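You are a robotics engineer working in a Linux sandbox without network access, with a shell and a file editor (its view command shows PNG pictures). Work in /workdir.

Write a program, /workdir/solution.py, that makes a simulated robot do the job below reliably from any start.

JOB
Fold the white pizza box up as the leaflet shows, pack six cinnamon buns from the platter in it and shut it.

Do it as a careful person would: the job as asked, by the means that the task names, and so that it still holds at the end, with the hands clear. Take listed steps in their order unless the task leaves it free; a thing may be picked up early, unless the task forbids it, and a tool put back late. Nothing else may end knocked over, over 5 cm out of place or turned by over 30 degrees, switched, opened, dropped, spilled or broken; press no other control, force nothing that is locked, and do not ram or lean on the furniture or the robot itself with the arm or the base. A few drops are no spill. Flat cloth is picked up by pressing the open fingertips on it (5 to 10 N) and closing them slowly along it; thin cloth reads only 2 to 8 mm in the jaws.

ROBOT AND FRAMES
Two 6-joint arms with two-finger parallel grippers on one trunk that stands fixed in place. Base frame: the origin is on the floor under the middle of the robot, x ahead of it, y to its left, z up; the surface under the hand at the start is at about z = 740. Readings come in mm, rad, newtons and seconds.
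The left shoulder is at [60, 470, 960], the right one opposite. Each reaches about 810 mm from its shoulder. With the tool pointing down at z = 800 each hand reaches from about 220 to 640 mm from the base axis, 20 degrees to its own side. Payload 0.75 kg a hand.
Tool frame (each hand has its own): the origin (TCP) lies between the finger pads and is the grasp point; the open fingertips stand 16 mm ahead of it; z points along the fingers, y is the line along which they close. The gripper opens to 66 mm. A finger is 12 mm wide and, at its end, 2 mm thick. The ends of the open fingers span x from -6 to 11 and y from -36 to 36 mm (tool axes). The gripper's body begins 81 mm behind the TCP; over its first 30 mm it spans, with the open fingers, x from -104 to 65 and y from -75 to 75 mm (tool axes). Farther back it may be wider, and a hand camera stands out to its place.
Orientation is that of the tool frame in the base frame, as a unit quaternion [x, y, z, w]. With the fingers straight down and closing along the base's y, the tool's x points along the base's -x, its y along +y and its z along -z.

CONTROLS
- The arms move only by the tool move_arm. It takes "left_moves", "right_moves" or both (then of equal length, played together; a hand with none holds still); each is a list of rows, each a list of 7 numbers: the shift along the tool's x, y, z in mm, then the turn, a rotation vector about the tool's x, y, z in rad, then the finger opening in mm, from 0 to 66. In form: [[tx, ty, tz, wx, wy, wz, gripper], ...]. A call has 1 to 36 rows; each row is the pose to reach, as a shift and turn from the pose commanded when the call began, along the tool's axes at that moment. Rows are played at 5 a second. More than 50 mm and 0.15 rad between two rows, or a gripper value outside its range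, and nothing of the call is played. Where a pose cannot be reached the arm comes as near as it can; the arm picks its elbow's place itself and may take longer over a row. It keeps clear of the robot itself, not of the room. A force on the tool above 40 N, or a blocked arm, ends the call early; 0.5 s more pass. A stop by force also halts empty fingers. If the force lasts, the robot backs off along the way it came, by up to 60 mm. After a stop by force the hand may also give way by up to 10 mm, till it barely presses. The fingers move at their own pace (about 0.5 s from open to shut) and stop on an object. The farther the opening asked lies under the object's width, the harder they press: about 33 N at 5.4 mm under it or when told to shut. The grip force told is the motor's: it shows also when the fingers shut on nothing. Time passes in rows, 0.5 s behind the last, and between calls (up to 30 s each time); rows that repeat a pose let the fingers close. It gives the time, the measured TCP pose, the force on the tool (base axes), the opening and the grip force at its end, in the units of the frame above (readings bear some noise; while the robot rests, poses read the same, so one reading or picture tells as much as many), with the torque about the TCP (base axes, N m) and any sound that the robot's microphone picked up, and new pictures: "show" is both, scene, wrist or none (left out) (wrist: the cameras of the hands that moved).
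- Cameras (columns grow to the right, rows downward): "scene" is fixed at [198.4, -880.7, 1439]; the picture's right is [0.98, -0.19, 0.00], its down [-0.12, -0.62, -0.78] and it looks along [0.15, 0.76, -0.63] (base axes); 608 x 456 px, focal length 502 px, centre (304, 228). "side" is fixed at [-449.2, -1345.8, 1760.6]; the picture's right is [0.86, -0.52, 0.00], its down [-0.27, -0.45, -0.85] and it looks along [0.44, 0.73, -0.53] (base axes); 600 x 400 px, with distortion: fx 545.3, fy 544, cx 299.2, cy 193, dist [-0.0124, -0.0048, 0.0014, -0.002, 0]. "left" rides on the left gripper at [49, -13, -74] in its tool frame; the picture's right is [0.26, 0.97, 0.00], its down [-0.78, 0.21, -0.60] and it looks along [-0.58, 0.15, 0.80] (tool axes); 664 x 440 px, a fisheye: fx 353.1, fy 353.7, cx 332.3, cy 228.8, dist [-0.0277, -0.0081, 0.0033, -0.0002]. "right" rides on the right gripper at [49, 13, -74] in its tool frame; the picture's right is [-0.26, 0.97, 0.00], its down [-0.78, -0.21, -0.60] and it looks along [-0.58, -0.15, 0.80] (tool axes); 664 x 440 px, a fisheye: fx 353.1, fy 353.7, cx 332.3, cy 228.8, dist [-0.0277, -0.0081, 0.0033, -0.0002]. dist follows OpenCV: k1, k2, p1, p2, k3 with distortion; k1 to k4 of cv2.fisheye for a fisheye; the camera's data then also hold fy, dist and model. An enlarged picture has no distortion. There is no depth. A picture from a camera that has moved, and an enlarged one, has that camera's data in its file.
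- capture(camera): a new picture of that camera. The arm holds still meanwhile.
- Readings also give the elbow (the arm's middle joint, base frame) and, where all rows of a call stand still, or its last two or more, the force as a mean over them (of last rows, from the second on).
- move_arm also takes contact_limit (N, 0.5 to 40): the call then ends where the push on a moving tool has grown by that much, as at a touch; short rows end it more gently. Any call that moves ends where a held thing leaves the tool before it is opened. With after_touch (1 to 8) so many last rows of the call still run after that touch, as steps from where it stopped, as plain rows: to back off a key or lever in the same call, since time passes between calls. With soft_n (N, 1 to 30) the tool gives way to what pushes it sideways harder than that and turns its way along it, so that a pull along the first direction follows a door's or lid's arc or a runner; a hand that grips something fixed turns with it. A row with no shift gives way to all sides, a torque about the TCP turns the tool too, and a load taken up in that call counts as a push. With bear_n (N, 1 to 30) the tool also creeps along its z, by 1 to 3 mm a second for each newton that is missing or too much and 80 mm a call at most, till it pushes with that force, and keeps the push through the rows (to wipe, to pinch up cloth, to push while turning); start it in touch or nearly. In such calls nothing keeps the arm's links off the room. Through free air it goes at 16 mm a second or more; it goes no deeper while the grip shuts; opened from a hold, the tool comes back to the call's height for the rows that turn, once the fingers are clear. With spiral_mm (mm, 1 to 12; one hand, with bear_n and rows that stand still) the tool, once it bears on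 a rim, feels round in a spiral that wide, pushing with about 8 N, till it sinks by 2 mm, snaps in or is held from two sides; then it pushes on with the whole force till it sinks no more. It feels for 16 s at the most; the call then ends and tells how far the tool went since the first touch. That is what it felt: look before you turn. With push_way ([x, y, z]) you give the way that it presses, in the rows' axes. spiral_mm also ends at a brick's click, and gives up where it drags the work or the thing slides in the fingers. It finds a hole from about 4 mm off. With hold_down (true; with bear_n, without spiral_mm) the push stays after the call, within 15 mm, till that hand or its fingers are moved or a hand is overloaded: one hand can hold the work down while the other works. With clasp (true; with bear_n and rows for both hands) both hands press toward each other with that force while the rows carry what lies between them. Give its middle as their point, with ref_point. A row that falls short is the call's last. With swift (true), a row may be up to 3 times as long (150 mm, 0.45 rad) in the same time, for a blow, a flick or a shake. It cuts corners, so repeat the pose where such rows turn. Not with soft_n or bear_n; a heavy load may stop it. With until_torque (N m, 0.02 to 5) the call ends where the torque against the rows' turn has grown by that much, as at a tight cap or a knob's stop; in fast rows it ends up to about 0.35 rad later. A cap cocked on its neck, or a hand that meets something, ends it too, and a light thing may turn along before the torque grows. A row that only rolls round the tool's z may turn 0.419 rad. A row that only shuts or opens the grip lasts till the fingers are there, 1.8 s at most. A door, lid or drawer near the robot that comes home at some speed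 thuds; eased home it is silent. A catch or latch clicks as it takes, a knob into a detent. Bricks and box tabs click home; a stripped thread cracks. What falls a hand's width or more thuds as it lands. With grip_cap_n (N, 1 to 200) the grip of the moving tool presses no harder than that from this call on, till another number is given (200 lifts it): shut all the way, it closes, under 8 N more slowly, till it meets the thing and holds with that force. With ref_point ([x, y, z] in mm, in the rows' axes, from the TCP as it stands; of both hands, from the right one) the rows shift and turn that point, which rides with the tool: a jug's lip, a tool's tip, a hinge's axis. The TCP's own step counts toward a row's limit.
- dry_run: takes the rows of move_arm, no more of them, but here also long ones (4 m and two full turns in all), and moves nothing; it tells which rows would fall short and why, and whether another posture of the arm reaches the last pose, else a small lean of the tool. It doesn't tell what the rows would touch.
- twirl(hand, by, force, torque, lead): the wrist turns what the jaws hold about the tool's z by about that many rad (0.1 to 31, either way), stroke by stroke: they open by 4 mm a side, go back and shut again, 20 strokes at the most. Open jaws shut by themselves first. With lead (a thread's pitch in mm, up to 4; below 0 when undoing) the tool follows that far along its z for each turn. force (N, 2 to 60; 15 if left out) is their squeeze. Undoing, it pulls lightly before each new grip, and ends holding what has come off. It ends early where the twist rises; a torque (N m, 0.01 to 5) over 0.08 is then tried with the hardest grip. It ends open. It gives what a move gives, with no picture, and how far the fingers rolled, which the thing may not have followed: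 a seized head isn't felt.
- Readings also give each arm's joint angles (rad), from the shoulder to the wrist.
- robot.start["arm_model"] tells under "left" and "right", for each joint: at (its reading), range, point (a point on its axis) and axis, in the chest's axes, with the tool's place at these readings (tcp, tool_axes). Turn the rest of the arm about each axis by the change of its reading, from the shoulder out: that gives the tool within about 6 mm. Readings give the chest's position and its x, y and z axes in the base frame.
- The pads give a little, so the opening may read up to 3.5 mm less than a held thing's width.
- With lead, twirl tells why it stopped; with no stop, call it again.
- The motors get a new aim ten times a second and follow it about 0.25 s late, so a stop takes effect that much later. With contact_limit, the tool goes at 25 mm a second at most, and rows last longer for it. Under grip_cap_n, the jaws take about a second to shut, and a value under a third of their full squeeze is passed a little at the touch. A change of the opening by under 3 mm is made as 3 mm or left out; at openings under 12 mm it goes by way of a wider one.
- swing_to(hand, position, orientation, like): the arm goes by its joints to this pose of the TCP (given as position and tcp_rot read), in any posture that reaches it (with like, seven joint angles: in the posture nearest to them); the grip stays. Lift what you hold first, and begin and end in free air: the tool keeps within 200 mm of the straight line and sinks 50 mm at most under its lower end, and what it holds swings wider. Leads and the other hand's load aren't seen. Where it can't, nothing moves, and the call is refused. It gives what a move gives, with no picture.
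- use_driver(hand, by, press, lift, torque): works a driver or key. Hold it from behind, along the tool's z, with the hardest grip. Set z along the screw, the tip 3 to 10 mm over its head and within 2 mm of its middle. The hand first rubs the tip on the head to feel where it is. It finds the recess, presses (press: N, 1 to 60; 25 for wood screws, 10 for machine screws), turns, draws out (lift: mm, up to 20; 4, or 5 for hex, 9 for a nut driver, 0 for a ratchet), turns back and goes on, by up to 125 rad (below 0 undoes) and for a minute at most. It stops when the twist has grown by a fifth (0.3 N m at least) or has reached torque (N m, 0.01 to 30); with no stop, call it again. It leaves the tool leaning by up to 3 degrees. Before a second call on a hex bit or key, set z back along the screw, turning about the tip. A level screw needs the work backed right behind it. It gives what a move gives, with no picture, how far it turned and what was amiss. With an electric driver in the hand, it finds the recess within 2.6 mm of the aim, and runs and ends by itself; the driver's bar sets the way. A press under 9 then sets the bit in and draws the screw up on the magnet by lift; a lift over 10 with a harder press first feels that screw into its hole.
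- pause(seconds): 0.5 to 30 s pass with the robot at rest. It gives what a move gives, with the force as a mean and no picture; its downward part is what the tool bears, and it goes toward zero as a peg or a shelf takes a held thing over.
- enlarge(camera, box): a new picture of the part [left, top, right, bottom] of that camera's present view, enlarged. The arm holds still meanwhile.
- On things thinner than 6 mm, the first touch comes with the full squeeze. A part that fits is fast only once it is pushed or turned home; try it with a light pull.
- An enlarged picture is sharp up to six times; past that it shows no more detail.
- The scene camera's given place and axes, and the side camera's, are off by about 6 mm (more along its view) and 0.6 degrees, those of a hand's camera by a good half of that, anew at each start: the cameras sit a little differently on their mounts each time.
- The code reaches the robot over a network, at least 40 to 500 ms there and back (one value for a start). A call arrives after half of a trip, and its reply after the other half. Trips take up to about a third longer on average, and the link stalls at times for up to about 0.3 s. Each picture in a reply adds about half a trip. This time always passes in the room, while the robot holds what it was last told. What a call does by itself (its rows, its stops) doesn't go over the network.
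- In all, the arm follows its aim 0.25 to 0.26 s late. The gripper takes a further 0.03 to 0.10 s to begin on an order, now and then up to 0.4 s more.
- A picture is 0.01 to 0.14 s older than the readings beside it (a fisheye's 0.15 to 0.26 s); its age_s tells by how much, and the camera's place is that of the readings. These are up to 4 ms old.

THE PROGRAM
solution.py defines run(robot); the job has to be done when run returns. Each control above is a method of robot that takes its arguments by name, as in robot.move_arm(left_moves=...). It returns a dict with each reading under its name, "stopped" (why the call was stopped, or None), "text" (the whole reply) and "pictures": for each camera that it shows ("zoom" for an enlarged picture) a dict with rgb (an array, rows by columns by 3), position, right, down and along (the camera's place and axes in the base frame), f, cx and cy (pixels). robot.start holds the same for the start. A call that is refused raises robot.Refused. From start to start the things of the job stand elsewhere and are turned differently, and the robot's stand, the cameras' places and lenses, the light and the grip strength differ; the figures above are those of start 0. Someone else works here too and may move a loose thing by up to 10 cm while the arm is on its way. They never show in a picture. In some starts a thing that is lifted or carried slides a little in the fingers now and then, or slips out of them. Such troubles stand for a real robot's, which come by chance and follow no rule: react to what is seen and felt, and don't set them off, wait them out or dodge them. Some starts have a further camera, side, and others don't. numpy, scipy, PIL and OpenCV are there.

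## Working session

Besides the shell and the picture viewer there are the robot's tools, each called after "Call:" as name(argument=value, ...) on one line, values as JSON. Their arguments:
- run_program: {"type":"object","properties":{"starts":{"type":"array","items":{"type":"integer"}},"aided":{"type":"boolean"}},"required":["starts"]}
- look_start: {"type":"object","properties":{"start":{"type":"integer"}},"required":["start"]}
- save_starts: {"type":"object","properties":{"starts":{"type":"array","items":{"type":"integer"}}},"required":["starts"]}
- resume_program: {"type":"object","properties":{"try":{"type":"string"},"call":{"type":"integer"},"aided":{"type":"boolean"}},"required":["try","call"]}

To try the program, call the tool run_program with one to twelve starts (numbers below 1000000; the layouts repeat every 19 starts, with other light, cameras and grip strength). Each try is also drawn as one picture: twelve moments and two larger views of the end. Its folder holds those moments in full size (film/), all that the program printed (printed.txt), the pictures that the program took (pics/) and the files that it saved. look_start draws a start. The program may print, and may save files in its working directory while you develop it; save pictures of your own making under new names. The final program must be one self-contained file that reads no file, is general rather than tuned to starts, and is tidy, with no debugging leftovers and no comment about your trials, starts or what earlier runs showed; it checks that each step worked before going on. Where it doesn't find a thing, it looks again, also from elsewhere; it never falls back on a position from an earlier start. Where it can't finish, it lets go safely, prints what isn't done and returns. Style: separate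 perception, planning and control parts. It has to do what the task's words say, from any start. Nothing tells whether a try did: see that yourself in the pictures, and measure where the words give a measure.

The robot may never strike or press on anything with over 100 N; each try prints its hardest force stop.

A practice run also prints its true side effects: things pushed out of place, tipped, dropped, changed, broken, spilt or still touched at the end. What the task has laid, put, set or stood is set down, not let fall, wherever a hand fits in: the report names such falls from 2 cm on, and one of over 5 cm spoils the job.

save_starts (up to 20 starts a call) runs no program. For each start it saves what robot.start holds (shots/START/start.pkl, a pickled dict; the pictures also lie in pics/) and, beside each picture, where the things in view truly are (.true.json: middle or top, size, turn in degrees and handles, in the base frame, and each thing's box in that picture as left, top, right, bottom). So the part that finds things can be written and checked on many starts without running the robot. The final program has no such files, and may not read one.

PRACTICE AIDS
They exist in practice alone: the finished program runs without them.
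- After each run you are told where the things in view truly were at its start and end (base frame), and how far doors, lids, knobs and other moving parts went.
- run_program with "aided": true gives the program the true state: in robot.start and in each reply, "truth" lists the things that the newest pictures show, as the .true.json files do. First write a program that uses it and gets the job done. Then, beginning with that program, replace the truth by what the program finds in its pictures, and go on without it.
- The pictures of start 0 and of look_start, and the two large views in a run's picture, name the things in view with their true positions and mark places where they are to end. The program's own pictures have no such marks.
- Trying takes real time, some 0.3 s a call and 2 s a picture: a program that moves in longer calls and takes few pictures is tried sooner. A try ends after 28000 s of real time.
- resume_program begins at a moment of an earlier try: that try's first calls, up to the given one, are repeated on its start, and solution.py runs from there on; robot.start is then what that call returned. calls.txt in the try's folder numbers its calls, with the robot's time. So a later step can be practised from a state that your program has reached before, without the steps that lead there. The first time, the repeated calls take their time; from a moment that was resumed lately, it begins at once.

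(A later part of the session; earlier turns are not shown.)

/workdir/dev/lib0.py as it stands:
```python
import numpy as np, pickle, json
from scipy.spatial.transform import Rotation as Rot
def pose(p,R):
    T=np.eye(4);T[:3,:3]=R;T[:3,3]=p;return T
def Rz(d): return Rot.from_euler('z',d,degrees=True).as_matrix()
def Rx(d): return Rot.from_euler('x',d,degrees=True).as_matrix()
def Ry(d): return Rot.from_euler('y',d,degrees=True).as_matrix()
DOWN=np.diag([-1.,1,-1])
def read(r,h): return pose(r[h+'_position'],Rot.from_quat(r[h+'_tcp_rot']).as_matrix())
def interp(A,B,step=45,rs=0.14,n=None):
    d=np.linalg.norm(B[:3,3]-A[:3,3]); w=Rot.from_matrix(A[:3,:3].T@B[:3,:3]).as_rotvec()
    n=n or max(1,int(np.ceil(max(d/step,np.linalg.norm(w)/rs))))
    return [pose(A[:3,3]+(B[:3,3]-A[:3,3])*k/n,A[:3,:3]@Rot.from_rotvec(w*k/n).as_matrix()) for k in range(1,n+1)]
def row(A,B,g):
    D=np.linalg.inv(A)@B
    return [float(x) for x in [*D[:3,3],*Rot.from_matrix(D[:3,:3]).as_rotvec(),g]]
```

View /workdir/runs/004_start12/film.png

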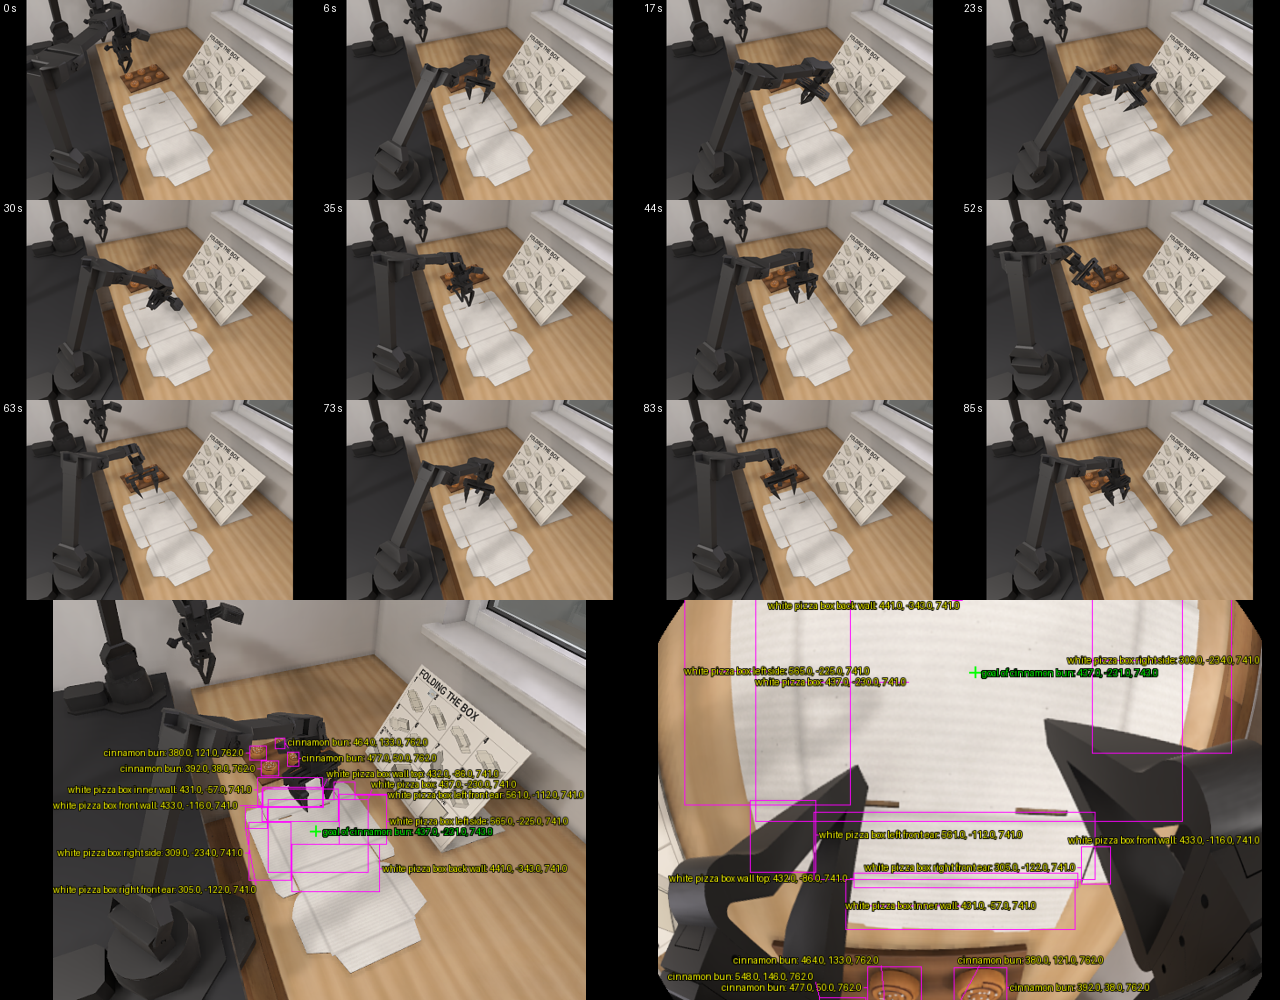

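```bash
cd /workdir; cat > dev/outline.py <<'EOF'
import cv2,numpy as np
im=cv2.imread('dev/rect_raw.png').astype(float)
sat=(im[...,2]-im[...,0])/(im.sum(-1)+1)
m=((sat<0.07)&(im.sum(-1)>380)).astype(np.uint8)
cs,_=cv2.findContours(m,cv2.RETR_CCOMP,cv2.CHAIN_APPROX_NONE)
for c in cs:
    if len(c)>100:
        a=cv2.approxPolyDP(c,1.6,True)[:,0]
        print(' '.join('(%.1f,%.1f)'%(x/3-175,230-y/3+6.1) for x,y in a))
EOF
python3 dev/outline.py
python3 -c "
from PIL import Image
import glob
fs=sorted(glob.glob('runs/004_start12/pics/*right.png'))
M=Image.new('RGB',(664*2,440*2))
for i,f in enumerate([fs[1],fs[2],fs[5],fs[8]]): M.paste(Image.open(f),((i%2)*664,(i//2)*440))
M.save('/tmp/m.png')
"
```

```text
(-95.3,197.1) (-96.3,191.4) (-99.0,140.4) (-103.3,139.4) (-103.3,92.4) (-102.0,88.1) (-102.7,84.1) (-103.3,83.4) (-105.3,83.8) (-105.3,143.1) (-142.7,143.1) (-153.0,122.4) (-153.0,84.1) (-155.0,82.8) (-155.7,-83.6) (-154.0,-83.6) (-153.3,-84.6) (-153.7,-122.6) (-143.7,-142.6) (-106.0,-142.6) (-106.0,-84.6) (-105.3,-83.6) (-103.7,-83.6) (-102.3,-86.6) (-102.3,-140.2) (-99.0,-141.2) (-99.3,-145.9) (-106.7,-147.2) (-115.3,-152.9) (-125.3,-163.6) (-134.0,-176.9) (-143.0,-194.6) (-143.3,-277.9) (-99.3,-295.9) (-99.7,-301.9) (-97.7,-303.9) (-93.3,-303.6) (-82.0,-346.2) (-79.7,-347.2) (-3.7,-347.6) (9.7,-326.2) (57.0,-347.6) (80.0,-347.6) (91.3,-304.9) (92.7,-303.6) (96.0,-303.9) (97.3,-302.6) (97.3,-296.6) (142.0,-278.2) (142.0,-194.9) (132.7,-176.6) (123.3,-162.6) (115.0,-153.6) (106.7,-147.9) (98.0,-146.2) (97.3,-145.6) (97.3,-141.6) (99.3,-140.6) (100.7,-140.9) (101.7,-138.9) (101.3,-86.6) (102.3,-83.9) (105.0,-83.9) (105.0,-142.6) (143.0,-142.6) (153.0,-122.2) (152.7,-84.6) (154.7,-83.2) (155.0,78.8) (154.7,83.1) (153.3,83.4) (152.7,84.8) (153.0,123.4) (143.0,143.1) (106.0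,143.1) (105.3,141.8) (105.3,83.8) (104.7,83.1) (101.7,83.4) (101.7,87.8) (103.3,92.8) (103.3,139.4) (99.3,139.8) (98.7,141.8) (98.7,153.4) (96.0,197.1) (75.3,197.1) (70.3,200.4) (41.7,200.4) (38.7,197.4) (-38.0,197.1) (-40.7,200.1) (-42.7,200.4) (-71.3,200.1) (-74.3,197.1)
(-75.0,82.1) (-74.3,82.8) (-38.0,82.8) (-37.7,78.4) (-74.3,78.1)
(75.0,82.4) (74.3,77.8) (38.0,77.8) (37.3,78.4) (37.3,82.1) (38.0,82.8) (74.3,83.1)
```

View /tmp/m.png

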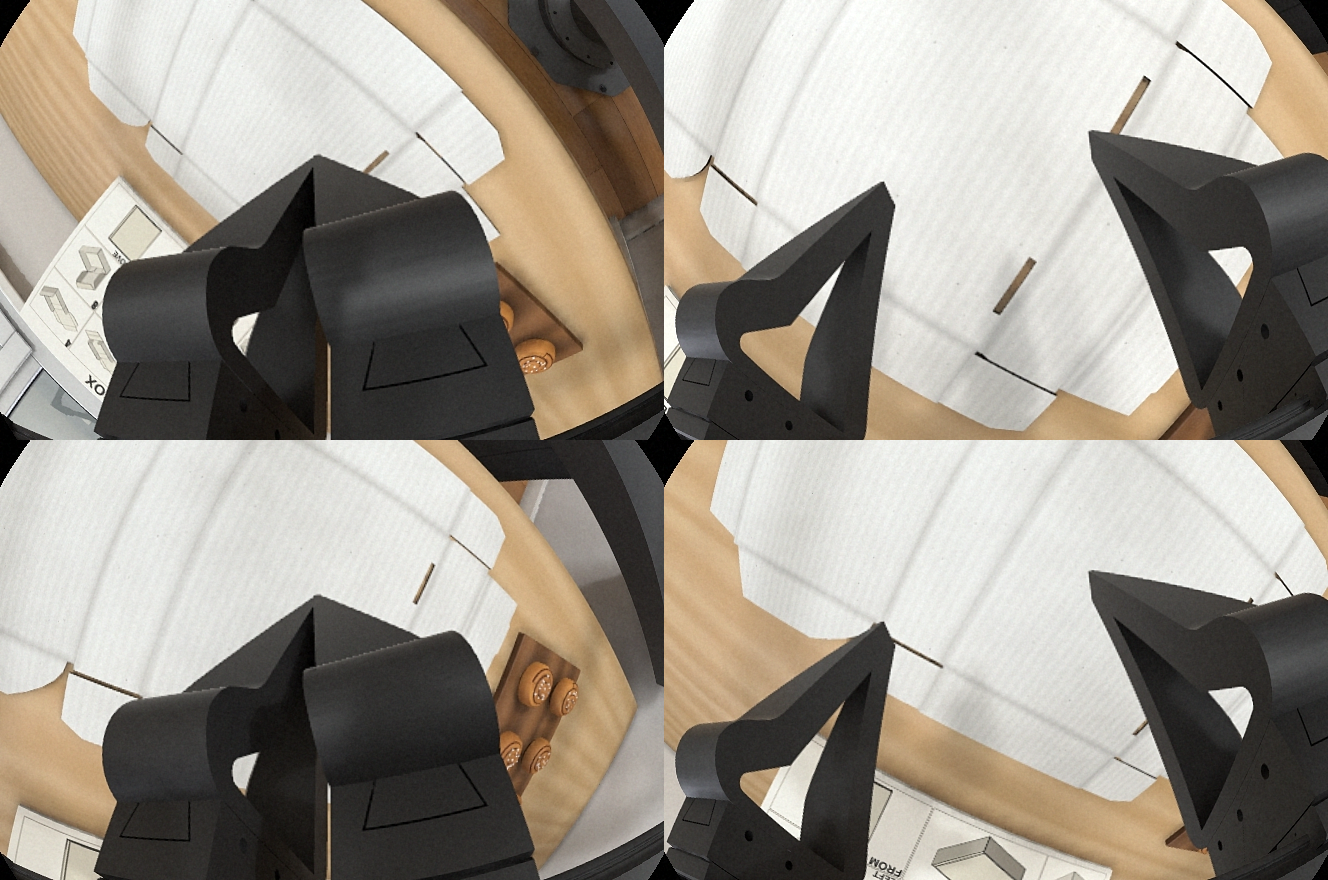

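```bash
cd /workdir; cat > dev/vis0.py <<'EOF'
import numpy as np, cv2
from scipy.spatial.transform import Rotation as Rot
from scipy.ndimage import map_coordinates, gaussian_filter
from lib0 import *
TH=2.8
def mir(p): return [(-u,v) for u,v in p][::-1]
def sym(p): return p+mir(p)
HALF=[(81,-347.5),(93,-303.5),(97.5,-303.5),(97.5,-296.5),(143,-278.2),(143,-194.7),(133.4,-176.7),(124.3,-163.1),(115.2,-153.2),(106.7,-147.5),(98.5,-146),(98.5,-141),(102,-140.5),(102,-86.5),(103,-83.7),(105.4,-83.7),(105.4,-143),(143.3,-143),(153.3,-122.5),(153.3,-83.7),(155.1,-83.7),(155.1,83.4),(153.2,83.4),(153.2,123),(143,143.2),(105.3,143.2),(105.3,83.6),(102.2,83.6),(102.2,88),(103.3,92.6),(103.3,139.6),(99,139.8),(95.8,197.2),(74.8,197.2),(71.5,200.4),(41.2,200.4),(38.3,197.2)]
OUT=np.array(sym(HALF))
SLOTS=[np.array([(37.7,78),(37.7,82.8),(74.7,82.8),(74.7,78)]),np.array(mir([(37.7,78),(37.7,82.8),(74.7,82.8),(74.7,78)]))]
def sample(poly,step=5):
    P=[];N=[]
    for a,b in zip(poly,np.roll(poly,-1,0)):
        L=np.linalg.norm(b-a)
        if L<8: continue
        n=max(1,int((L-4)/step)); t=(b-a)/L
        for s in 2+(np.arange(n)+.5)*(L-4)/n: P.append(a+t*s);N.append([t[1],-t[0]])
    return np.array(P),np.array(N)
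PS,NS=[np.concatenate(x) for x in zip(*[sample(p) for p in [OUT]+SLOTS])]
def campose(p):
    R=np.stack([p['right'],p['down'],p['along']],1); U,_,V=np.linalg.svd(R)
    return pose(p['position'],U@V)
def proj(p,Xc):
    x,y,z=Xc[...,0],Xc[...,1],Xc[...,2]
    if p.get('model')=='fisheye':
        r=np.hypot(x,y)+1e-9; th=np.arctan2(r,z); k=p['dist']; t2=th*th
        s=th*(1+t2*(k[0]+t2*(k[1]+t2*(k[2]+t2*k[3]))))/r
        s=np.where(th<1.3,s,1e3)
        a,b=x*s,y*s
    else:
        z=np.maximum(z,1e-3);a,b=x/z,y/z
        if p.get('model')=='radial':
            k=p['dist'];r2=a*a+b*b;g=1+r2*(k[0]+r2*(k[1]+r2*k[4]))
            a,b=a*g+2*k[2]*a*b+k[3]*(r2+2*a*a),b*g+k[2]*(r2+2*b*b)+2*k[3]*a*b
    return np.stack([p['f']*a+p['cx']-.5,p.get('fy',p['f'])*b+p['cy']-.5],-1)
def tf(T,X): return X@T[:3,:3].T+T[:3,3]
def se3(x): return pose(x[:3],Rot.from_rotvec(x[3:]).as_matrix())
def fitflat(p,Tcb,ranges=(30,20,12,8,5,3,3,2)):
    """Tcb: box->camera"""
    rgb=p['rgb'].astype(float); bl=gaussian_filter(rgb[...,2],0.7); 
    white=np.percentile(bl,90)
    dark=cv2.dilate(cv2.erode((rgb.max(-1)<0.4*white).astype(np.uint8),np.ones((7,7))),np.ones((13,13)))
    X=np.c_[PS,np.full(len(PS),TH)]; N=np.c_[NS,0*NS[:,0]]; Tn=np.c_[-NS[:,1],NS[:,0],0*NS[:,0]]
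    H,W=bl.shape
    for rg in ranges:
        q=proj(p,tf(Tcb,X)); t=proj(p,tf(Tcb,X+Tn))-q; o=proj(p,tf(Tcb,X+N))-q
        n=np.c_[t[:,1],-t[:,0]]; n/=np.linalg.norm(n,axis=1)[:,None]+1e-9; n*=np.sign((n*o).sum(1))[:,None]
        s=np.arange(-rg-1,rg+1.01,0.5); S=q[:,None]+n[:,None]*s[None,:,None]
        v=map_coordinates(bl,[S[...,1],S[...,0]],order=1,mode='nearest')
        d=map_coordinates(dark,[S[...,1],S[...,0]],order=0,cval=1)
        g=(v[:,:-2]-v[:,2:])*(d[:,1:-1]==0)*(1-0.3*(s[1:-1]/rg)**2)
        k=np.clip(g.argmax(1),1,g.shape[1]-2); i=np.arange(len(k))
        g0,g1,g2=g[i,k-1],g[i,k],g[i,k+1]
        off=s[1:-1][k]+0.5*np.clip(0.5*(g0-g2)/(g0-2*g1+g2-1e-9),-1,1)
        ok=(g1>0.06*white)&(g0>0)&(g2>0)&(q[:,0]>2)&(q[:,0]<W-3)&(q[:,1]>2)&(q[:,1]<H-3)
        if rg>6: ok&=~((np.abs(X[:,0])<107)&(np.abs(X[:,1])<144))
        tgt=q+n*off[:,None]
        for it in range(4):
            f=lambda x:((proj(p,tf(se3(x)@Tcb,X[ok]))-tgt[ok])*n[ok]).sum(1)
            r=f(np.zeros(6)); e=np.array([.1,.1,.1,1e-3,1e-3,1e-3])
            J=np.stack([(f(np.eye(6)[j]*e[j])-r)/e[j] for j in range(6)],1)
            sc=max(0.3,rg/6); w=1/(1+(r/sc)**2)
            Hs=J.T@(J*w[:,None]); dx=-np.linalg.solve(Hs+np.diag([1e-3]*3+[10]*3),J.T@(w*r)); Tcb=se3(dx)@Tcb
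    return Tcb,Hs,r,tgt[ok]
def draw(p,Tcb,pts=None):
    im=np.ascontiguousarray(p['rgb'][...,::-1]).copy()
    for x,y in proj(p,tf(Tcb,np.c_[PS,np.full(len(PS),TH)])):
        if abs(x)<5000 and abs(y)<5000: cv2.circle(im,(int(round(x)),int(round(y))),1,(0,0,255),-1)
    return im
EOF
cat > dev/cal0.py <<'EOF'
import sys; sys.path.insert(0,'/workdir/dev')
from vis0 import *
np.set_printoptions(suppress=True,precision=2,linewidth=150)
st,rec=pickle.load(open('runs/004_start12/rec.pkl','rb'))
B=pose([437,-230,740],Rz(2))
out=[];ims=[]
for G,r in rec:
    p=r['pictures']['right']; C=campose(p); M=read(r,'right')
    Tcb,Hs,res,pts=fitflat(p,np.linalg.inv(C)@B)
    Ct=B@np.linalg.inv(Tcb); mount=np.linalg.inv(M)@C
    Mt=Ct@np.linalg.inv(mount)
    print(len(res),'%.2f'%np.median(abs(res)),Mt[:3,3]-M[:3,3],np.degrees(Rot.from_matrix(Mt[:3,:3]@M[:3,:3].T).as_rotvec()),np.degrees(Rot.from_matrix(M[:3,:3].T@Mt[:3,:3]).as_rotvec()),np.array(r['right_joint angles']))
    out.append((r['right_joint angles'],M,Mt,mount,Hs,len(res))); ims.append(draw(p,Tcb))
print(mount)
pickle.dump((st['arm_model'],out),open('dev/cal0.pkl','wb'))
cv2.imwrite('/tmp/m.png',np.vstack([np.hstack(ims[:2]),np.hstack(ims[2:4])]))
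EOF
python3 dev/cal0.py
```

```text
174 0.13 [-4.7   0.25  6.09] [-0.04 -0.56 -0.99] [0.44 0.12 1.05] [ 1.12  0.2   0.    1.86 -0.41  1.23  0.33]
173 0.20 [-0.19  0.71  8.87] [-0.82 -0.14 -1.07] [0.15 0.47 1.26] [ 0.66  0.94  0.    0.93 -0.04  1.7  -0.18]
158 0.13 [-1.43 -4.08  8.5 ] [-1.03  0.45 -0.97] [-0.39  0.74  1.23] [ 0.45  0.49  0.    1.54  0.21  1.28 -1.29]
266 0.18 [0.34 4.68 6.48] [-0.51 -0.84 -1.12] [ 0.21 -0.32  1.44] [ 0.84  0.81  0.    0.95 -0.12  1.82  0.91]
120 0.13 [ 0.32 -0.9   9.47] [-1.11  0.6  -0.95] [0.09 0.71 1.4 ] [ 0.34  0.59  0.    1.35  0.3   1.55 -0.57]
175 0.15 [-4.13 -0.12  7.39] [-0.22 -0.11 -1.  ] [0.03 0.45 0.93] [ 0.73  0.4   0.    1.8  -0.41  1.01 -0.19]
203 0.21 [1.96 0.02 8.85] [-1.11 -0.12 -1.05] [ 0.34 -0.15  1.48] [ 0.37  0.83  0.    1.11  0.32  1.78 -0.04]
171 0.12 [-2.37 -0.48  8.42] [-0.2   0.19 -0.99] [-0.12  0.36  0.96] [ 0.45  0.37  0.    1.7  -0.13  1.16 -0.31]
176 0.16 [ 1.04 -2.03  8.03] [-0.33  0.34 -1.01] [-0.05 -0.26  1.09] [0.42 0.51 0.   1.75 0.68 0.93 0.83]
97 0.12 [-1.72  2.1   7.55] [-0.13 -0.09 -0.98] [ 0.15 -0.03  0.98] [ 0.47  0.44  0.    1.79 -0.08  0.91  0.52]
209 0.16 [-3.3   3.15  6.48] [-0.16 -0.7  -1.  ] [ 0.29 -0.23  1.17] [ 0.8   0.4   0.    1.68 -0.32  1.3   0.69]
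237 0.17 [5.39 1.69 7.41] [-0.96  0.31 -1.04] [0.26 0.08 1.42] [0.45 0.79 0.   0.94 0.35 1.89 0.86]
254 0.14 [2.09 3.08 7.08] [-1.03 -0.09 -1.21] [0.16 0.25 1.56] [0.57 1.   0.   0.52 0.16 2.2  0.3 ]
196 0.13 [-0.53 -1.38  9.61] [-1.03 -0.15 -1.07] [-0.43  0.72  1.23] [ 0.57  0.58  0.    1.31 -0.13  1.54 -1.32]
237 0.18 [-0.28  2.09  9.24] [-0.83 -0.05 -1.08] [ 0.29 -0.07  1.33] [ 0.25  0.58  0.    1.38  0.18  1.63 -0.  ]
160 0.16 [-5.67 -0.47  5.2 ] [-0.22 -1.03 -1.2 ] [0.08 1.05 1.19] [ 1.1   0.46  0.    1.59 -0.73  1.3  -0.62]
180 0.13 [ 1.88 -1.89  8.18] [-0.49  0.67 -0.95] [ 0.09 -0.11  1.26] [0.14 0.57 0.   1.67 0.68 1.24 0.49]
216 0.13 [-4.08  2.01  7.51] [-0.67 -0.88 -1.18] [0.15 0.85 1.37] [ 0.86  0.53  0.    1.44 -0.47  1.55 -0.56]
118 0.12 [ 2.59 -0.83  8.18] [-0.49  0.42 -0.97] [ 0.2  -0.22  1.13] [0.46 0.48 0.   1.79 0.51 0.93 1.07]
102 0.11 [ 1.91 -0.82  9.36] [-1.28  0.38 -0.9 ] [-0.28  0.91  1.3 ] [ 0.59  0.81  0.    1.15  0.13  1.61 -0.72]
157 0.21 [-2.03 -0.72  8.51] [-0.37  0.4  -1.1 ] [ 0.14 -0.06  1.22] [ 0.15  0.43  0.    1.8   0.47  1.1  -0.12]
211 0.14 [-5.31 -3.33  6.84] [-0.32  0.19 -1.07] [-0.25  0.6   0.93] [ 0.59  0.03  0.    2.23 -0.24  0.62 -0.96]
171 0.16 [-4.02 -0.44  7.66] [-0.62 -0.45 -1.19] [0.14 0.8  1.17] [ 0.84  0.43  0.    1.6  -0.33  1.24 -0.56]
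125 0.14 [-1.67 -3.24  8.82] [-0.83 -0.1  -1.06] [-0.36  0.74  1.08] [ 0.65  0.61  0.    1.45 -0.11  1.19 -1.26]
[[ -0.26  -0.78  -0.58  48.18]
 [  0.97  -0.21  -0.15  12.7 ]
 [ -0.    -0.6    0.8  -73.23]
 [  0.     0.     0.     1.  ]]
```

```bash
cd /workdir; cat > dev/cal1.py <<'EOF'
import sys; sys.path.insert(0,'/workdir/dev')
from vis0 import *
from scipy.optimize import least_squares
np.set_printoptions(suppress=True,precision=2,linewidth=150)
am,out=pickle.load(open('dev/cal0.pkl','rb'))
A=am['right']; idx=[0,1,3,4,5,6]
P=np.array(A['point'])[idx]+[0,0,960]; AX=np.array(A['axis'])[idx]; AX/=np.linalg.norm(AX,axis=1)[:,None]; q0=np.array(A['at'])[idx]
U,_,V=np.linalg.svd(np.array(A['tool_axes']).T); T0=pose(np.array(A['tcp'])+[0,0,960],U@V)
def fk(q):
    T=np.eye(4);ax=[];pt=[]
    for i in range(6):
        ax.append(T[:3,:3]@AX[i]);pt.append(tf(T,P[i]))
        R=Rot.from_rotvec(AX[i]*(q[i]-q0[i])).as_matrix(); T=T@pose(P[i]-R@P[i],R)
    return T@T0,np.array(ax),np.array(pt)
T,ax,pt=fk(np.zeros(6)); print(T,ax,pt,sep='\n')
Q=np.array([o[0] for o in out])[:,idx]
print('fk err',np.array([fk(q)[0][:3,3]-o[1][:3,3] for q,o in zip(Q,out)]).std(0))
def grav(q):
    T,ax,pt=fk(q); ms=[(0.8,(pt[1]+pt[2])/2,1),(0.7,(pt[2]+pt[4])/2,2),(0.9,pt[4]+0.35*(T[:3,3]-pt[4]),4)]
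    return np.array([sum(np.cross(c-pt[i],[0,0,-9.81*m])@ax[i]/1000 for m,c,j in ms if j>=i) for i in range(6)])
G=np.array([grav(q) for q in Q]); D=np.sign(np.diff(np.vstack([[0.848,0.052,1.738,0,1.381,0.846],Q]),axis=0))
print(G[:5])
def res(x,mode):
    r=[]
    for q,o,g,d in zip(Q,out,G,D):
        dq=x[:6].copy()
        if 'g' in mode: dq+=x[18:24]*g
        if 'd' in mode: dq+=x[24:30]*d
        if 's' in mode: dq+=x[30:36]*np.tanh(g/0.05)
        if 'l' in mode: dq+=x[36:42]*(q-Q.mean(0))
        T=se3(x[6:12]*[1,1,0,0,0,0])@(o[1]@np.linalg.inv(fk(q)[0])@fk(q+dq)[0])@se3(x[12:18])
        r.append(np.r_[T[:3,3]-o[2][:3,3],200*Rot.from_matrix(T[:3,:3]@o[2][:3,:3].T).as_rotvec()])
    return np.array(r)
sig=np.r_[[.05]*6,[3]*3,[.01]*3,[4]*3,[.01]*3,[.02]*6,[.02]*18]
for mode in ['','g','gd','gs','gds','gdsl']:
    s=least_squares(lambda x:np.r_[res(x*sig,mode).ravel()/0.5,x],np.zeros(42)); x=s.x*sig
    print(mode,res(x,mode).std(0)); print('  off',np.degrees(x[:6]),'base',x[6:8],'mount',x[12:15],np.degrees(x[15:18])); print('  ',np.degrees(x[18:]).reshape(4,6)[[i for i,c in enumerate('gdsl') if c in mode]])
EOF
python3 dev/cal1.py
```

```text
[[   1.     -0.     -0.    119.43]
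 [   0.      1.      0.   -470.04]
 [   0.     -0.      1.   1759.7 ]
 [   0.      0.      0.      1.  ]]
[[ 0.  0.  1.]
 [ 0.  1.  0.]
 [ 0.  1. -0.]
 [ 0.  0.  1.]
 [ 0.  1. -0.]
 [ 0.  0.  1.]]
[[  60.   -470.    911.9 ]
 [  60.   -470.    960.  ]
 [ 119.58 -469.98 1259.95]
 [ 119.53 -469.99 1460.  ]
 [ 119.5  -469.99 1559.95]
 [ 119.47 -469.95 1664.78]]
fk err [0.25 0.27 0.38]
[[ 0.    5.49  3.19  0.2  -0.1   0.  ]
 [ 0.    8.7   3.27  0.02 -0.25  0.  ]
 [ 0.    7.02  3.2  -0.11 -0.11  0.  ]
 [ 0.    8.43  3.35  0.07 -0.26  0.  ]
 [ 0.    7.48  3.21 -0.17 -0.22  0.  ]]
 [0.69 0.56 0.61 0.41 0.69 0.34]
  off [ 0.   -0.22  0.34 -0.53  0.08  1.27] base [0.71 0.8 ] mount [ 1.74  3.18 -7.84] [-0.29  0.13  0.05]
   []
g [0.72 0.54 0.63 0.39 0.66 0.34]
  off [ 0.01 -0.12 -0.32 -0.53  0.04  1.28] base [0.66 0.88] mount [ 1.75  3.02 -8.14] [-0.29  0.12  0.05]
   [[ 0.   -0.01  0.23 -0.23  0.01  0.  ]]
gd [0.71 0.53 0.61 0.39 0.66 0.34]
  off [ 0.   -0.03 -0.2  -0.54  0.01  1.28] base [0.61 0.98] mount [ 1.78  3.   -8.3 ] [-0.29  0.12  0.05]
   [[-0.   -0.02  0.2  -0.18  0.    0.  ]
 [-0.01 -0.   -0.04  0.01 -0.01  0.01]]
gs [0.7  0.5  0.61 0.43 0.66 0.34]
  off [ 0.01 -0.07 -0.33 -0.52  0.    1.29] base [0.63 0.87] mount [ 1.79  2.99 -8.17] [-0.28  0.12  0.05]
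   [[ 0.   -0.02  0.24  0.23  0.23 -0.  ]
 [ 0.   -0.01 -0.05 -0.09 -0.08  0.  ]]
gds [0.69 0.5  0.59 0.43 0.67 0.34]
  off [ 0.    0.   -0.21 -0.53 -0.02  1.28] base [0.59 0.95] mount [ 1.81  2.98 -8.34] [-0.29  0.12  0.05]
   [[ 0.   -0.03  0.21  0.25  0.31  0.  ]
 [-0.01 -0.   -0.04  0.    0.    0.  ]
 [-0.    0.   -0.03 -0.09 -0.09  0.  ]]
gdsl [0.69 0.49 0.6  0.42 0.68 0.32]
  off [ 0.    0.2  -0.55 -0.54 -0.04  1.29] base [0.3  0.83] mount [ 1.83  2.94 -8.56] [-0.29  0.12  0.05]
   [[-0.   -0.05  0.31  0.32  0.19 -0.  ]
 [-0.01 -0.01 -0.04  0.   -0.    0.02]
 [-0.    0.03 -0.09 -0.1  -0.1   0.  ]
 [-0.07  0.17  0.14  0.06  0.06 -0.04]]
```

```bash
cd /workdir; cat > dev/kin0.py <<'EOF'
import numpy as np
from lib0 import *
class Kin:
    def __init__(s,side):
        s.y=470. if side=='left' else -470.
    def chain(s,q):
        """canonical joints: waist about +z"""
        R=Rz(np.degrees(q[0])); p=np.array([60,s.y,960.]); ax=[R[:,2]];pt=[p]
        R=R@Ry(np.degrees(q[1])); ax.append(R[:,1]);pt.append(p)
        p=p+R@[59.55,0,300]; R=R@Ry(np.degrees(q[2])); ax.append(R[:,1]);pt.append(p)
        p=p+R@[0,0,300]; R=R@Rz(np.degrees(q[3])); ax.append(R[:,2]);pt.append(p)
        R=R@Ry(np.degrees(q[4])); ax.append(R[:,1]);pt.append(p)
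        R=R@Rz(np.degrees(q[5])); ax.append(R[:,2]);pt.append(p)
        return pose(p+R@[0,0,199.8],R),np.array(ax),np.array(pt)
    def fk(s,q): return s.chain(q)[0]
    def ik(s,T):
        w=T[:3,3]-T[:3,2]*199.8-[60,s.y,960]
        q0=np.arctan2(w[1],w[0]); r=np.hypot(w[0],w[1]); d=np.hypot(r,w[2]); a=np.hypot(59.55,300); al=np.arctan2(59.55,300)
        c=(d*d-a*a-300**2)/(2*a*300)
        if abs(c)>1: return None
        e=np.arccos(c); q1=np.arctan2(r,w[2])-np.arctan2(300*np.sin(e),a+300*np.cos(e))-al; q2=e+al
        W=(Rz(np.degrees(q0))@Ry(np.degrees(q1+q2))).T@T[:3,:3]
        q4=np.arccos(np.clip(W[2,2],-1,1)); q3=np.arctan2(W[1,2],W[0,2]); q5=np.arctan2(W[2,1],-W[2,0])
        return np.array([q0,q1,q2,q3,q4,q5])
    def grav(s,q):
        T,ax,pt=s.chain(q); ms=[(0.8,(pt[1]+pt[2])/2,1),(0.7,(pt[2]+pt[4])/2,2),(0.9,pt[4]+0.35*(T[:3,3]-pt[4]),4)]
        return np.array([sum(np.cross(c-pt[i],[0,0,-9.81*m])@ax[i]/1000 for m,c,j in ms if j>=i) for i in range(6)])
EOF
cat > dev/sag0.py <<'EOF'
import sys; sys.path.insert(0,'/workdir/dev')
from kin0 import *
np.set_printoptions(suppress=True,precision=1,linewidth=170)
st,rec=pickle.load(open('runs/004_start12/rec.pkl','rb'))
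K=Kin('right'); C=pose([300,-200,1000],DOWN)
for G,r in rec:
    q=np.array(r['right_joint angles'])[[0,1,3,4,5,6]]; qc=K.ik(G); qp=K.ik(interp(C,G)[-3]); C=G
    print(np.round(1000*(K.ik(read(r,'right'))-q)).astype(int),'err',1000*(q-qc),'dir',np.round(1000*(qc-qp)).astype(int),'g',K.grav(q)[1:5],r['right_mean force'])
EOF
python3 dev/sag0.py
```

```text
[ 0  0  1  0 -2  1] err [-3.1  4.5 -0.9  4.5  2.   2.3] dir [  66   38   45 -110  -56 -113] g [ 5.5  3.2  0.2 -0.1] [0.65, 1.51, 3.7]
[ 0  0  0  0 -1 -1] err [-2.5  7.1 21.   1.3 -7.9  2.7] dir [-145  367 -530  119  320 -147] g [ 8.7  3.3  0.  -0.3] [-12.55, -9.95, 1.28]
[ 0 -1  0  2  0 -1] err [ 1.3 27.6  6.2 -4.2 -5.4  5.8] dir [ -79  -88  104  106  -43 -349] g [ 7.   3.2 -0.1 -0.1] [11.57, 6.36, -2.29]
[ 0  0  1 -1  0  1] err [-4.4  4.7 24.1  3.  -9.7 -7.4] dir [  29  108 -183    7  163  269] g [ 8.4  3.3  0.1 -0.3] [-11.34, -13.76, -0.36]
[ 0 -1  0  1 -2  2] err [ 1.2  5.7 23.1 -6.6 -7.7  3.8] dir [-119   39  -35   96   77 -339] g [ 7.5  3.2 -0.2 -0.2] [-12.1, -4.19, -0.13]
[-1 -1 -1  1 -1 -1] err [-1.4 29.5 -1.4  4.5  3.9 -9.8] dir [ 142  -35  142 -290 -142  224] g [ 6.3  3.   0.2 -0.1] [8.49, 7.61, -3.31]
[-1 -1  1  1 -2  0] err [ 3.9  9.6 14.2 -4.8  0.6 -5.3] dir [ -76  104 -134  153  146  105] g [ 8.2  3.1 -0.2 -0.3] [-14.34, -5.73, 1.19]
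[0 0 0 0 2 2] err [-3.8 31.4 -1.6  4.5  2.  -3.3] dir [  28 -157  209 -149 -226  -56] g [ 6.4  3.2  0.1 -0.1] [10.66, 4.65, -1.83]
[0 0 1 0 0 1] err [-4.1 11.3  1.  -2.6  1.8 -6.3] dir [  10   -3   72  146 -118  141] g [ 6.8  2.9 -0.2 -0.1] [4.06, 0.96, 1.39]
[ 0 -1  0  0  1 -1] err [-2.7 32.1 -5.1  1.4  8.1  3.4] dir [  16  -34   59 -186  -58  -83] g [ 6.5  2.9  0.  -0. ] [9.79, 4.1, -4.02]
[-1  1 -1  0  0  1] err [ 1.3 26.2 21.3  3.4 -6.4 -1.6] dir [ 215   -6 -110 -138  280   91] g [ 6.4  3.1  0.2 -0.2] [-0.57, -0.02, -5.33]
[ 1  0 -3  0  3  1] err [-0.5  4.9 24.1 -4.8 -5.  -9.7] dir [ -86  131 -211  200  155  130] g [ 8.4  3.4 -0.2 -0.3] [-15.59, -7.84, -1.45]
[ 0  0  1  0 -1  0] err [ -2.6 -13.5  62.1  -1.8 -26.9   6.3] dir [  49   91 -188  -92  123 -248] g [ 8.9  3.3 -0.1 -0.3] [-19.53, -12.36, -2.39]
[-1  0  4  1 -2 -2] err [ 7.2 31.7  0.4 -0.1 -1.5  6.4] dir [ -16  -72  124   -9 -126 -259] g [ 7.5  3.3  0.1 -0.2] [12.5, 8.97, -1.52]
[ 0 -1  0  0 -2  0] err [ 4.7 33.3 -0.2 -2.9  3.3 -3.1] dir [-57 -25  49  56 -35 216] g [ 7.4  3.2 -0.1 -0.3] [14.27, 3.37, -1.97]
[ 0 -1  0  2  0 -2] err [-1.3 31.2  4.   6.3 -2.9  8.3] dir [  90  -14   52 -123  -75  -80] g [ 6.9  3.2  0.3 -0.2] [6.06, 11.33, -2.59]
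[ 1  0  1 -1 -1  3] err [ 0.1 30.4  0.1 -5.   0.5 -3.6] dir [-85 -17 100 146 -95  62] g [ 6.9  2.8 -0.3 -0.2] [11.64, 1.6, -4.84]
[ 1  1  1 -2  0  0] err [-1.5 26.5  7.8  5.5 -6.2  8.3] dir [  83  -53   85 -129  -73 -137] g [ 7.2  3.2  0.3 -0.2] [8.82, 10.81, -1.98]
[-1  1  1  0  1  0] err [ 7.5 27.3 -1.1 -9.4 -2.2  4.7] dir [ -19  -41  123  107 -177  126] g [ 6.6  2.8 -0.2 -0.1] [9.76, 5.12, -4.76]
[ 0 -1  0  0  1  0] err [-2.4 10.5 18.2 -0.4 -5.   5.9] dir [  32   14  -38  -71   22 -230] g [ 8.2  3.1 -0.1 -0.3] [-10.26, -6.95, 1.14]
[ 0 -2  1  0 -1  1] err [ 5.3 31.5 -0.7 -6.7  1.6 -3.3] dir [ -87  -72  114   66 -104  109] g [ 6.3  2.8 -0.2 -0.1] [11.06, 1.51, -3.69]
[ 0  0  1  1 -1  1] err [-2.1 23.  -0.5 -2.9  1.9 10.9] dir [  59  -61   83 -113  -96 -102] g [4.3 3.  0.1 0.1] [7.73, 4.74, -2.55]
[ 0 -2  0  1 -1  1] err [ 2.1  8.4 19.6 -1.8 -1.5  0.6] dir [ 129  295 -464  -12  433  200] g [ 6.8  3.2  0.2 -0.1] [-6.32, -7.25, 0.5]
[-1 -1  0  1 -1 -1] err [ 4.5  8.2 19.4 -3.9 -3.8  8.7] dir [ -90  104 -105  112    8 -357] g [ 7.5  3.2  0.1 -0.1] [-10.05, -7.68, 0.31]
```

```bash
cd /workdir; cat > dev/sag1.py <<'EOF'
import sys; sys.path.insert(0,'/workdir/dev')
from kin0 import *
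np.set_printoptions(suppress=True,precision=2,linewidth=170)
st,rec=pickle.load(open(sys.argv[1],'rb'))
K=Kin('right');E=[];TA=[];GG=[]
for G,r in rec:
    M=read(r,'right'); q=K.ik(M); qc=K.ik(G); T,ax,pt=K.chain(q)
    F=np.array(r['right_mean force']);N=np.array(r['right_torque'])
    TA.append([ax[i]@(np.cross((T[:3,3]-pt[i])/1000,F)+N) for i in range(6)]); E.append(1000*(q-qc)); GG.append(K.grav(q))
E,TA,GG=map(np.array,(E,TA,GG))
for j in range(6):
    A=np.c_[TA[:,j],GG[:,j],np.ones(len(E))]; x=np.linalg.lstsq(A,E[:,j],rcond=None)[0]
    print(j,x,'res',(A@x-E[:,j]).std().round(2),'of',E[:,j].std().round(2),np.sort(TA[:,j]).round(1))
EOF
python3 dev/sag1.py runs/004_start12/rec.pkl
```

```text
0 [-0.51  0.    0.19] res 3.27 of 3.28 [-1.2 -0.8 -0.6 -0.5 -0.5 -0.5 -0.5 -0.3 -0.3 -0.3 -0.2 -0.1 -0.   0.   0.1  0.2  0.5  0.6  0.7  0.8  0.9  1.   1.2  1.3]
1 [-1.83 -5.52 58.21] res 10.83 of 12.75 [-1.3 -1.1 -0.3 -0.1 -0.1 -0.1  0.1  0.1  0.2  0.2  0.2  0.4  0.5  0.5  0.6  0.9  0.9  1.3  1.3  1.3  1.4  1.5  1.9  2. ]
2 [  2.87  21.5  -55.05] res 8.51 of 14.64 [-4.  -3.8 -3.6 -3.5 -3.4 -3.3 -3.2 -3.1 -3.1 -3.1 -3.  -2.8 -1.8 -1.4  1.2  2.9  3.6  3.6  3.7  3.8  3.8  3.9  4.1  4.2]
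3 [-2.3  21.57 -0.6 ] res 2.08 of 4.29 [-0.4 -0.4 -0.4 -0.3 -0.2 -0.2 -0.2 -0.1 -0.1 -0.1 -0.1 -0.  -0.  -0.   0.   0.1  0.1  0.1  0.2  0.2  0.2  0.2  0.2  0.4]
4 [-1.15 23.5   0.25] res 5.05 of 6.78 [-2.9 -2.7 -2.7 -2.5 -2.5 -2.4 -2.3 -2.2 -2.2 -2.1 -2.1 -1.6 -0.6 -0.4 -0.1  1.8  2.3  2.4  2.4  2.6  2.8  2.9  3.   3.4]
5 [32.16  0.    1.02] res 4.54 of 5.65 [-0.2 -0.2 -0.1 -0.1 -0.1 -0.1 -0.1 -0.1 -0.1 -0.  -0.   0.   0.   0.1  0.1  0.1  0.1  0.1  0.1  0.1  0.1  0.1  0.1  0.1]
```

```bash
cd /workdir; cat > dev/tip0.py <<'EOF'
import sys; sys.path.insert(0,'/workdir/dev')
from vis0 import *
np.set_printoptions(suppress=True,precision=2,linewidth=150)
st,rec=pickle.load(open('runs/004_start12/rec.pkl','rb'))
E=se3(np.r_[1.74,3.18,-7.84,np.radians([-0.29,0.13,0.05])])
tiles=[]
for i,g in ((1,33),(0,0)):
    r=rec[i][1];p=r['pictures']['right']; mount=np.linalg.inv(read(r,'right'))@campose(p)
    im=np.median([rec[k][1]['pictures']['right']['rgb'] for k in range(24) if (k%4==0)==(g==0)],axis=0)[...,::-1]
    im=(255*(im/255)**0.5).astype(np.uint8)
    for sy in ((-1,1) if g else (1,)):
        c=proj(p,tf(np.linalg.inv(E@mount),np.array([0,sy*g,10.]))).round().astype(int)
        t=cv2.resize(im[c[1]-50:c[1]+50,c[0]-50:c[0]+50],None,fx=5,fy=5,interpolation=cv2.INTER_CUBIC)
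        for Mx,col in ((mount,(255,0,0)),(E@mount,(0,0,255))):
            X=np.array([[x,sy*(g+y),16.] for x,y in((-6,0),(6,0),(6,2),(-6,2))])
            q=(proj(p,tf(np.linalg.inv(Mx),X))-c+50.5)*5-.5
            cv2.polylines(t,[q.round().astype(np.int32)],True,col,1)
        tiles.append(t)
cv2.imwrite('/tmp/m.png',np.hstack(tiles))
EOF
python3 dev/tip0.py
```

```text
(no output)
```

View /tmp/m.png

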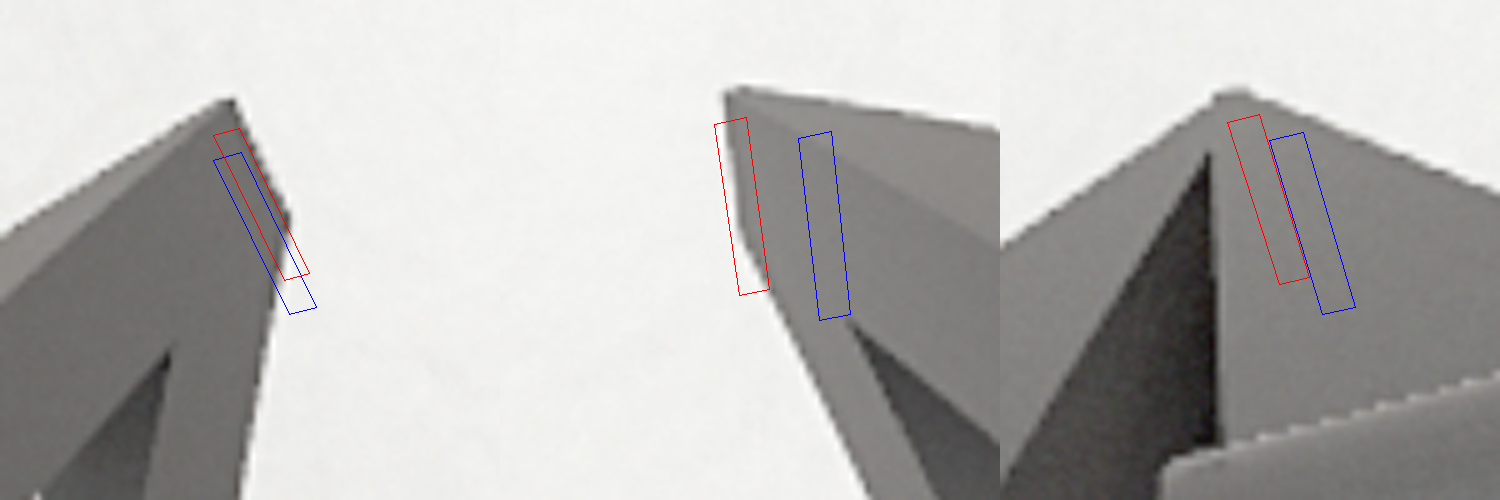

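```bash
cd /workdir; cat > dev/tip1.py <<'EOF'
import sys; sys.path.insert(0,'/workdir/dev')
from vis0 import *
from scipy.optimize import least_squares
np.set_printoptions(suppress=True,precision=1,linewidth=170)
def unproj(p,q):
    a=(q[0]+.5-p['cx'])/p['f'];b=(q[1]+.5-p['cy'])/p['fy'];r=np.hypot(a,b);th=r;k=p['dist']
    for _ in range(8): t2=th*th; th=r/(1+t2*(k[0]+t2*(k[1]+t2*(k[2]+t2*k[3]))))
    return np.array([a/r*np.sin(th),b/r*np.sin(th),np.cos(th)])
for h in ('right','left'):
  A=[]
  for s in range(19):
    d=pickle.load(open(f'shots/{s}/start.pkl','rb')); p=d['pictures'][h]; mount=np.linalg.inv(read(d,h))@campose(p)
    g=p['rgb'].astype(float).max(-1); tips=[]
    for sy in (-1,1):
        c=proj(p,tf(np.linalg.inv(mount),np.array([-6,sy*33,16.]))).round().astype(int)
        w=g[c[1]-35:c[1]+35,c[0]-35:c[0]+35]; w=cv2.resize(w,None,fx=4,fy=4,interpolation=cv2.INTER_LINEAR)
        m=w<(np.percentile(w,5)+np.percentile(w,75))/2
        n,lab=cv2.connectedComponents(m.astype(np.uint8)); l=np.bincount(lab[-1][lab[-1]>0]).argmax()
        y,x=np.nonzero(lab==l); k=np.argmin(y+sy*0.7*x); tips.append((np.array([x[k],y[k]])+.5)/4-.5+c-35)
    D=[mount[:3,:3]@unproj(p,t) for t in tips]
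    sol=least_squares(lambda x:np.r_[x[:3]+[0,-33,0]-x[3]*D[0],x[:3]+[0,33,0]-x[4]*D[1]],[0,0,90,100,100])
    A.append(sol.x[:3]+mount[:3,3])
    if h=='right':print(s,p['f'],p['cx'],p['cy'],mount[:3,3],np.degrees(Rot.from_matrix(mount[:3,:3]).as_rotvec()),tips[0],tips[1],A[-1],'%.2f'%np.linalg.norm(sol.fun))
  print(h,np.median(A,0),np.std(A,0))
EOF
python3 dev/tip1.py
```

```text
0 353.1 332.3 228.8 [ 48.5  13.4 -73.4] [-25.5 -33.3 100.8] [219.6 188.6] [445.9 142.6] [ 7.7  1.3 13.5] 1.46
1 353.1 332.3 228.8 [ 48.1  12.9 -73.2] [-25.6 -33.2 100.7] [224.4 187.6] [434.1 141.6] [ 4.3 -0.7 20.9] 0.72
2 353.1 332.3 228.8 [ 48.5  13.  -73.6] [-25.7 -33.3 100.8] [217.9 192.4] [448.9 141.6] [ 8.2  1.4 10.9] 0.70
3 353.1 332.3 228.8 [ 49.   12.5 -73.3] [-25.7 -33.4 100.7] [213.9 188.6] [436.1 142.6] [ 7.7 -2.  14.9] 1.42
4 353.1 332.3 228.8 [ 48.4  13.3 -73.6] [-25.6 -33.3 100.8] [214.1 190.1] [428.1 141.6] [ 6.1 -2.9 17.7] 0.67
5 353.1 332.3 228.8 [ 48.5  12.4 -73.2] [-25.7 -33.4 100.8] [215.6 187.6] [425.1 140.6] [ 5.4 -4.1 20.3] 0.83
6 353.1 332.3 228.8 [ 48.2  12.9 -73.3] [-25.7 -33.3 100.9] [214.1 187.6] [439.4 140.6] [ 7.9 -0.6 13.9] 1.42
7 353.1 332.3 228.8 [ 48.2  13.3 -73.5] [-25.6 -33.3 100.7] [222.6 201.9] [437.1 151.9] [ 2.4 -0.9 16.1] 0.03
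8 353.1 332.3 228.8 [ 49.2  13.  -73.3] [-25.6 -33.4 100.8] [222.4 189.6] [432.6 143.6] [ 5.1 -1.5 20. ] 0.87
9 353.1 332.3 228.8 [ 48.7  13.2 -73.3] [-25.7 -33.4 100.9] [212.9 189.6] [450.9 142.6] [9.8 1.4 8.9] 1.79
10 353.1 332.3 228.8 [ 48.5  12.6 -73.4] [-25.8 -33.4 100.8] [224.9 187.6] [444.1 140.6] [ 6.1  1.1 16.5] 1.00
11 353.1 332.3 228.8 [ 49.   12.9 -73.1] [-25.7 -33.4 100.8] [234.6 189.6] [443.9 143.6] [ 3.5  2.1 20.9] 0.55
12 353.1 332.3 228.8 [ 48.3  13.5 -73.5] [-25.6 -33.4 100.8] [222.4 187.6] [425.1 141.6] [ 3.4 -2.7 23.4] 0.57
13 353.1 332.3 228.8 [ 48.2  12.6 -73.4] [-25.7 -33.4 100.8] [216.1 189.9] [442.6 140.6] [ 7.6 -0.3 13.1] 0.92Traceback (most recent call last):
  File "/workdir/dev/tip1.py", line 18, in <module>
    n,lab=cv2.connectedComponents(m.astype(np.uint8)); l=np.bincount(lab[-1][lab[-1]>0]).argmax()
                                                         ~~~~~~~~~~~~~~~~~~~~~~~~~~~~~~~~~~~~~~^^
ValueError: attempt to get argmax of an empty sequence
```

```bash
cd /workdir; cat > dev/sag2.py <<'EOF'
import sys; sys.path.insert(0,'/workdir/dev')
from kin0 import *
from scipy.optimize import least_squares
np.set_printoptions(suppress=True,precision=2,linewidth=170)
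st,rec=pickle.load(open(sys.argv[1],'rb'))
K=Kin('right');D=[]
for G,r in rec:
    M=read(r,'right'); q=K.ik(M); qc=K.ik(G); T,ax,pt=K.chain(q)
    D.append((np.array(r['right_mean force']),np.array(r['right_torque']),q-qc,K.grav(q),np.cross(ax,(T[:3,3]-pt)/1000),ax))
for name in ('pinv','first3','w0.1','w0.05'):
    def res(x):
        o=[]
        for F,N,e,g,Jv,Jw in D:
            tau=x[:6]*e-g*x[6]-np.r_[0,x[7],x[8],0,0,0]
            if name=='pinv': f=np.linalg.pinv(Jv)@tau
            elif name=='first3': f=np.linalg.solve(Jv[:3],tau[:3])
            else:
                l=float(name[1:]); J=np.c_[Jv,Jw]; f=np.linalg.solve(J.T@J+np.diag([0,0,0,1,1,1])*l/l*l*10,J.T@tau)[:3]
            o.append(f-F)
        return np.ravel(o)
    s=least_squares(res,[100,300,300,30,30,30,1,0,0]); print(name,s.x,s.fun.reshape(-1,3).std(0))
EOF
python3 dev/sag2.py runs/004_start12/rec.pkl
```

```text
pinv [  -3.16  177.75  529.56  173.53  488.23 -836.62    0.4     0.92    3.3 ] [3.61 2.95 2.79]
first3 [ -16.92  101.87   73.77 1076.3  -126.8    37.53   -0.01    1.42    0.92] [6.6  4.78 3.24]
w0.1 [ 44.45 215.08 292.03 161.61 447.25  22.71   0.58   0.26   1.16] [3.1  2.4  2.88]
w0.05 [ 67.81 231.62 179.83 197.29 416.35  12.18   0.66  -0.06   0.09] [3.22 2.3  2.95]
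```

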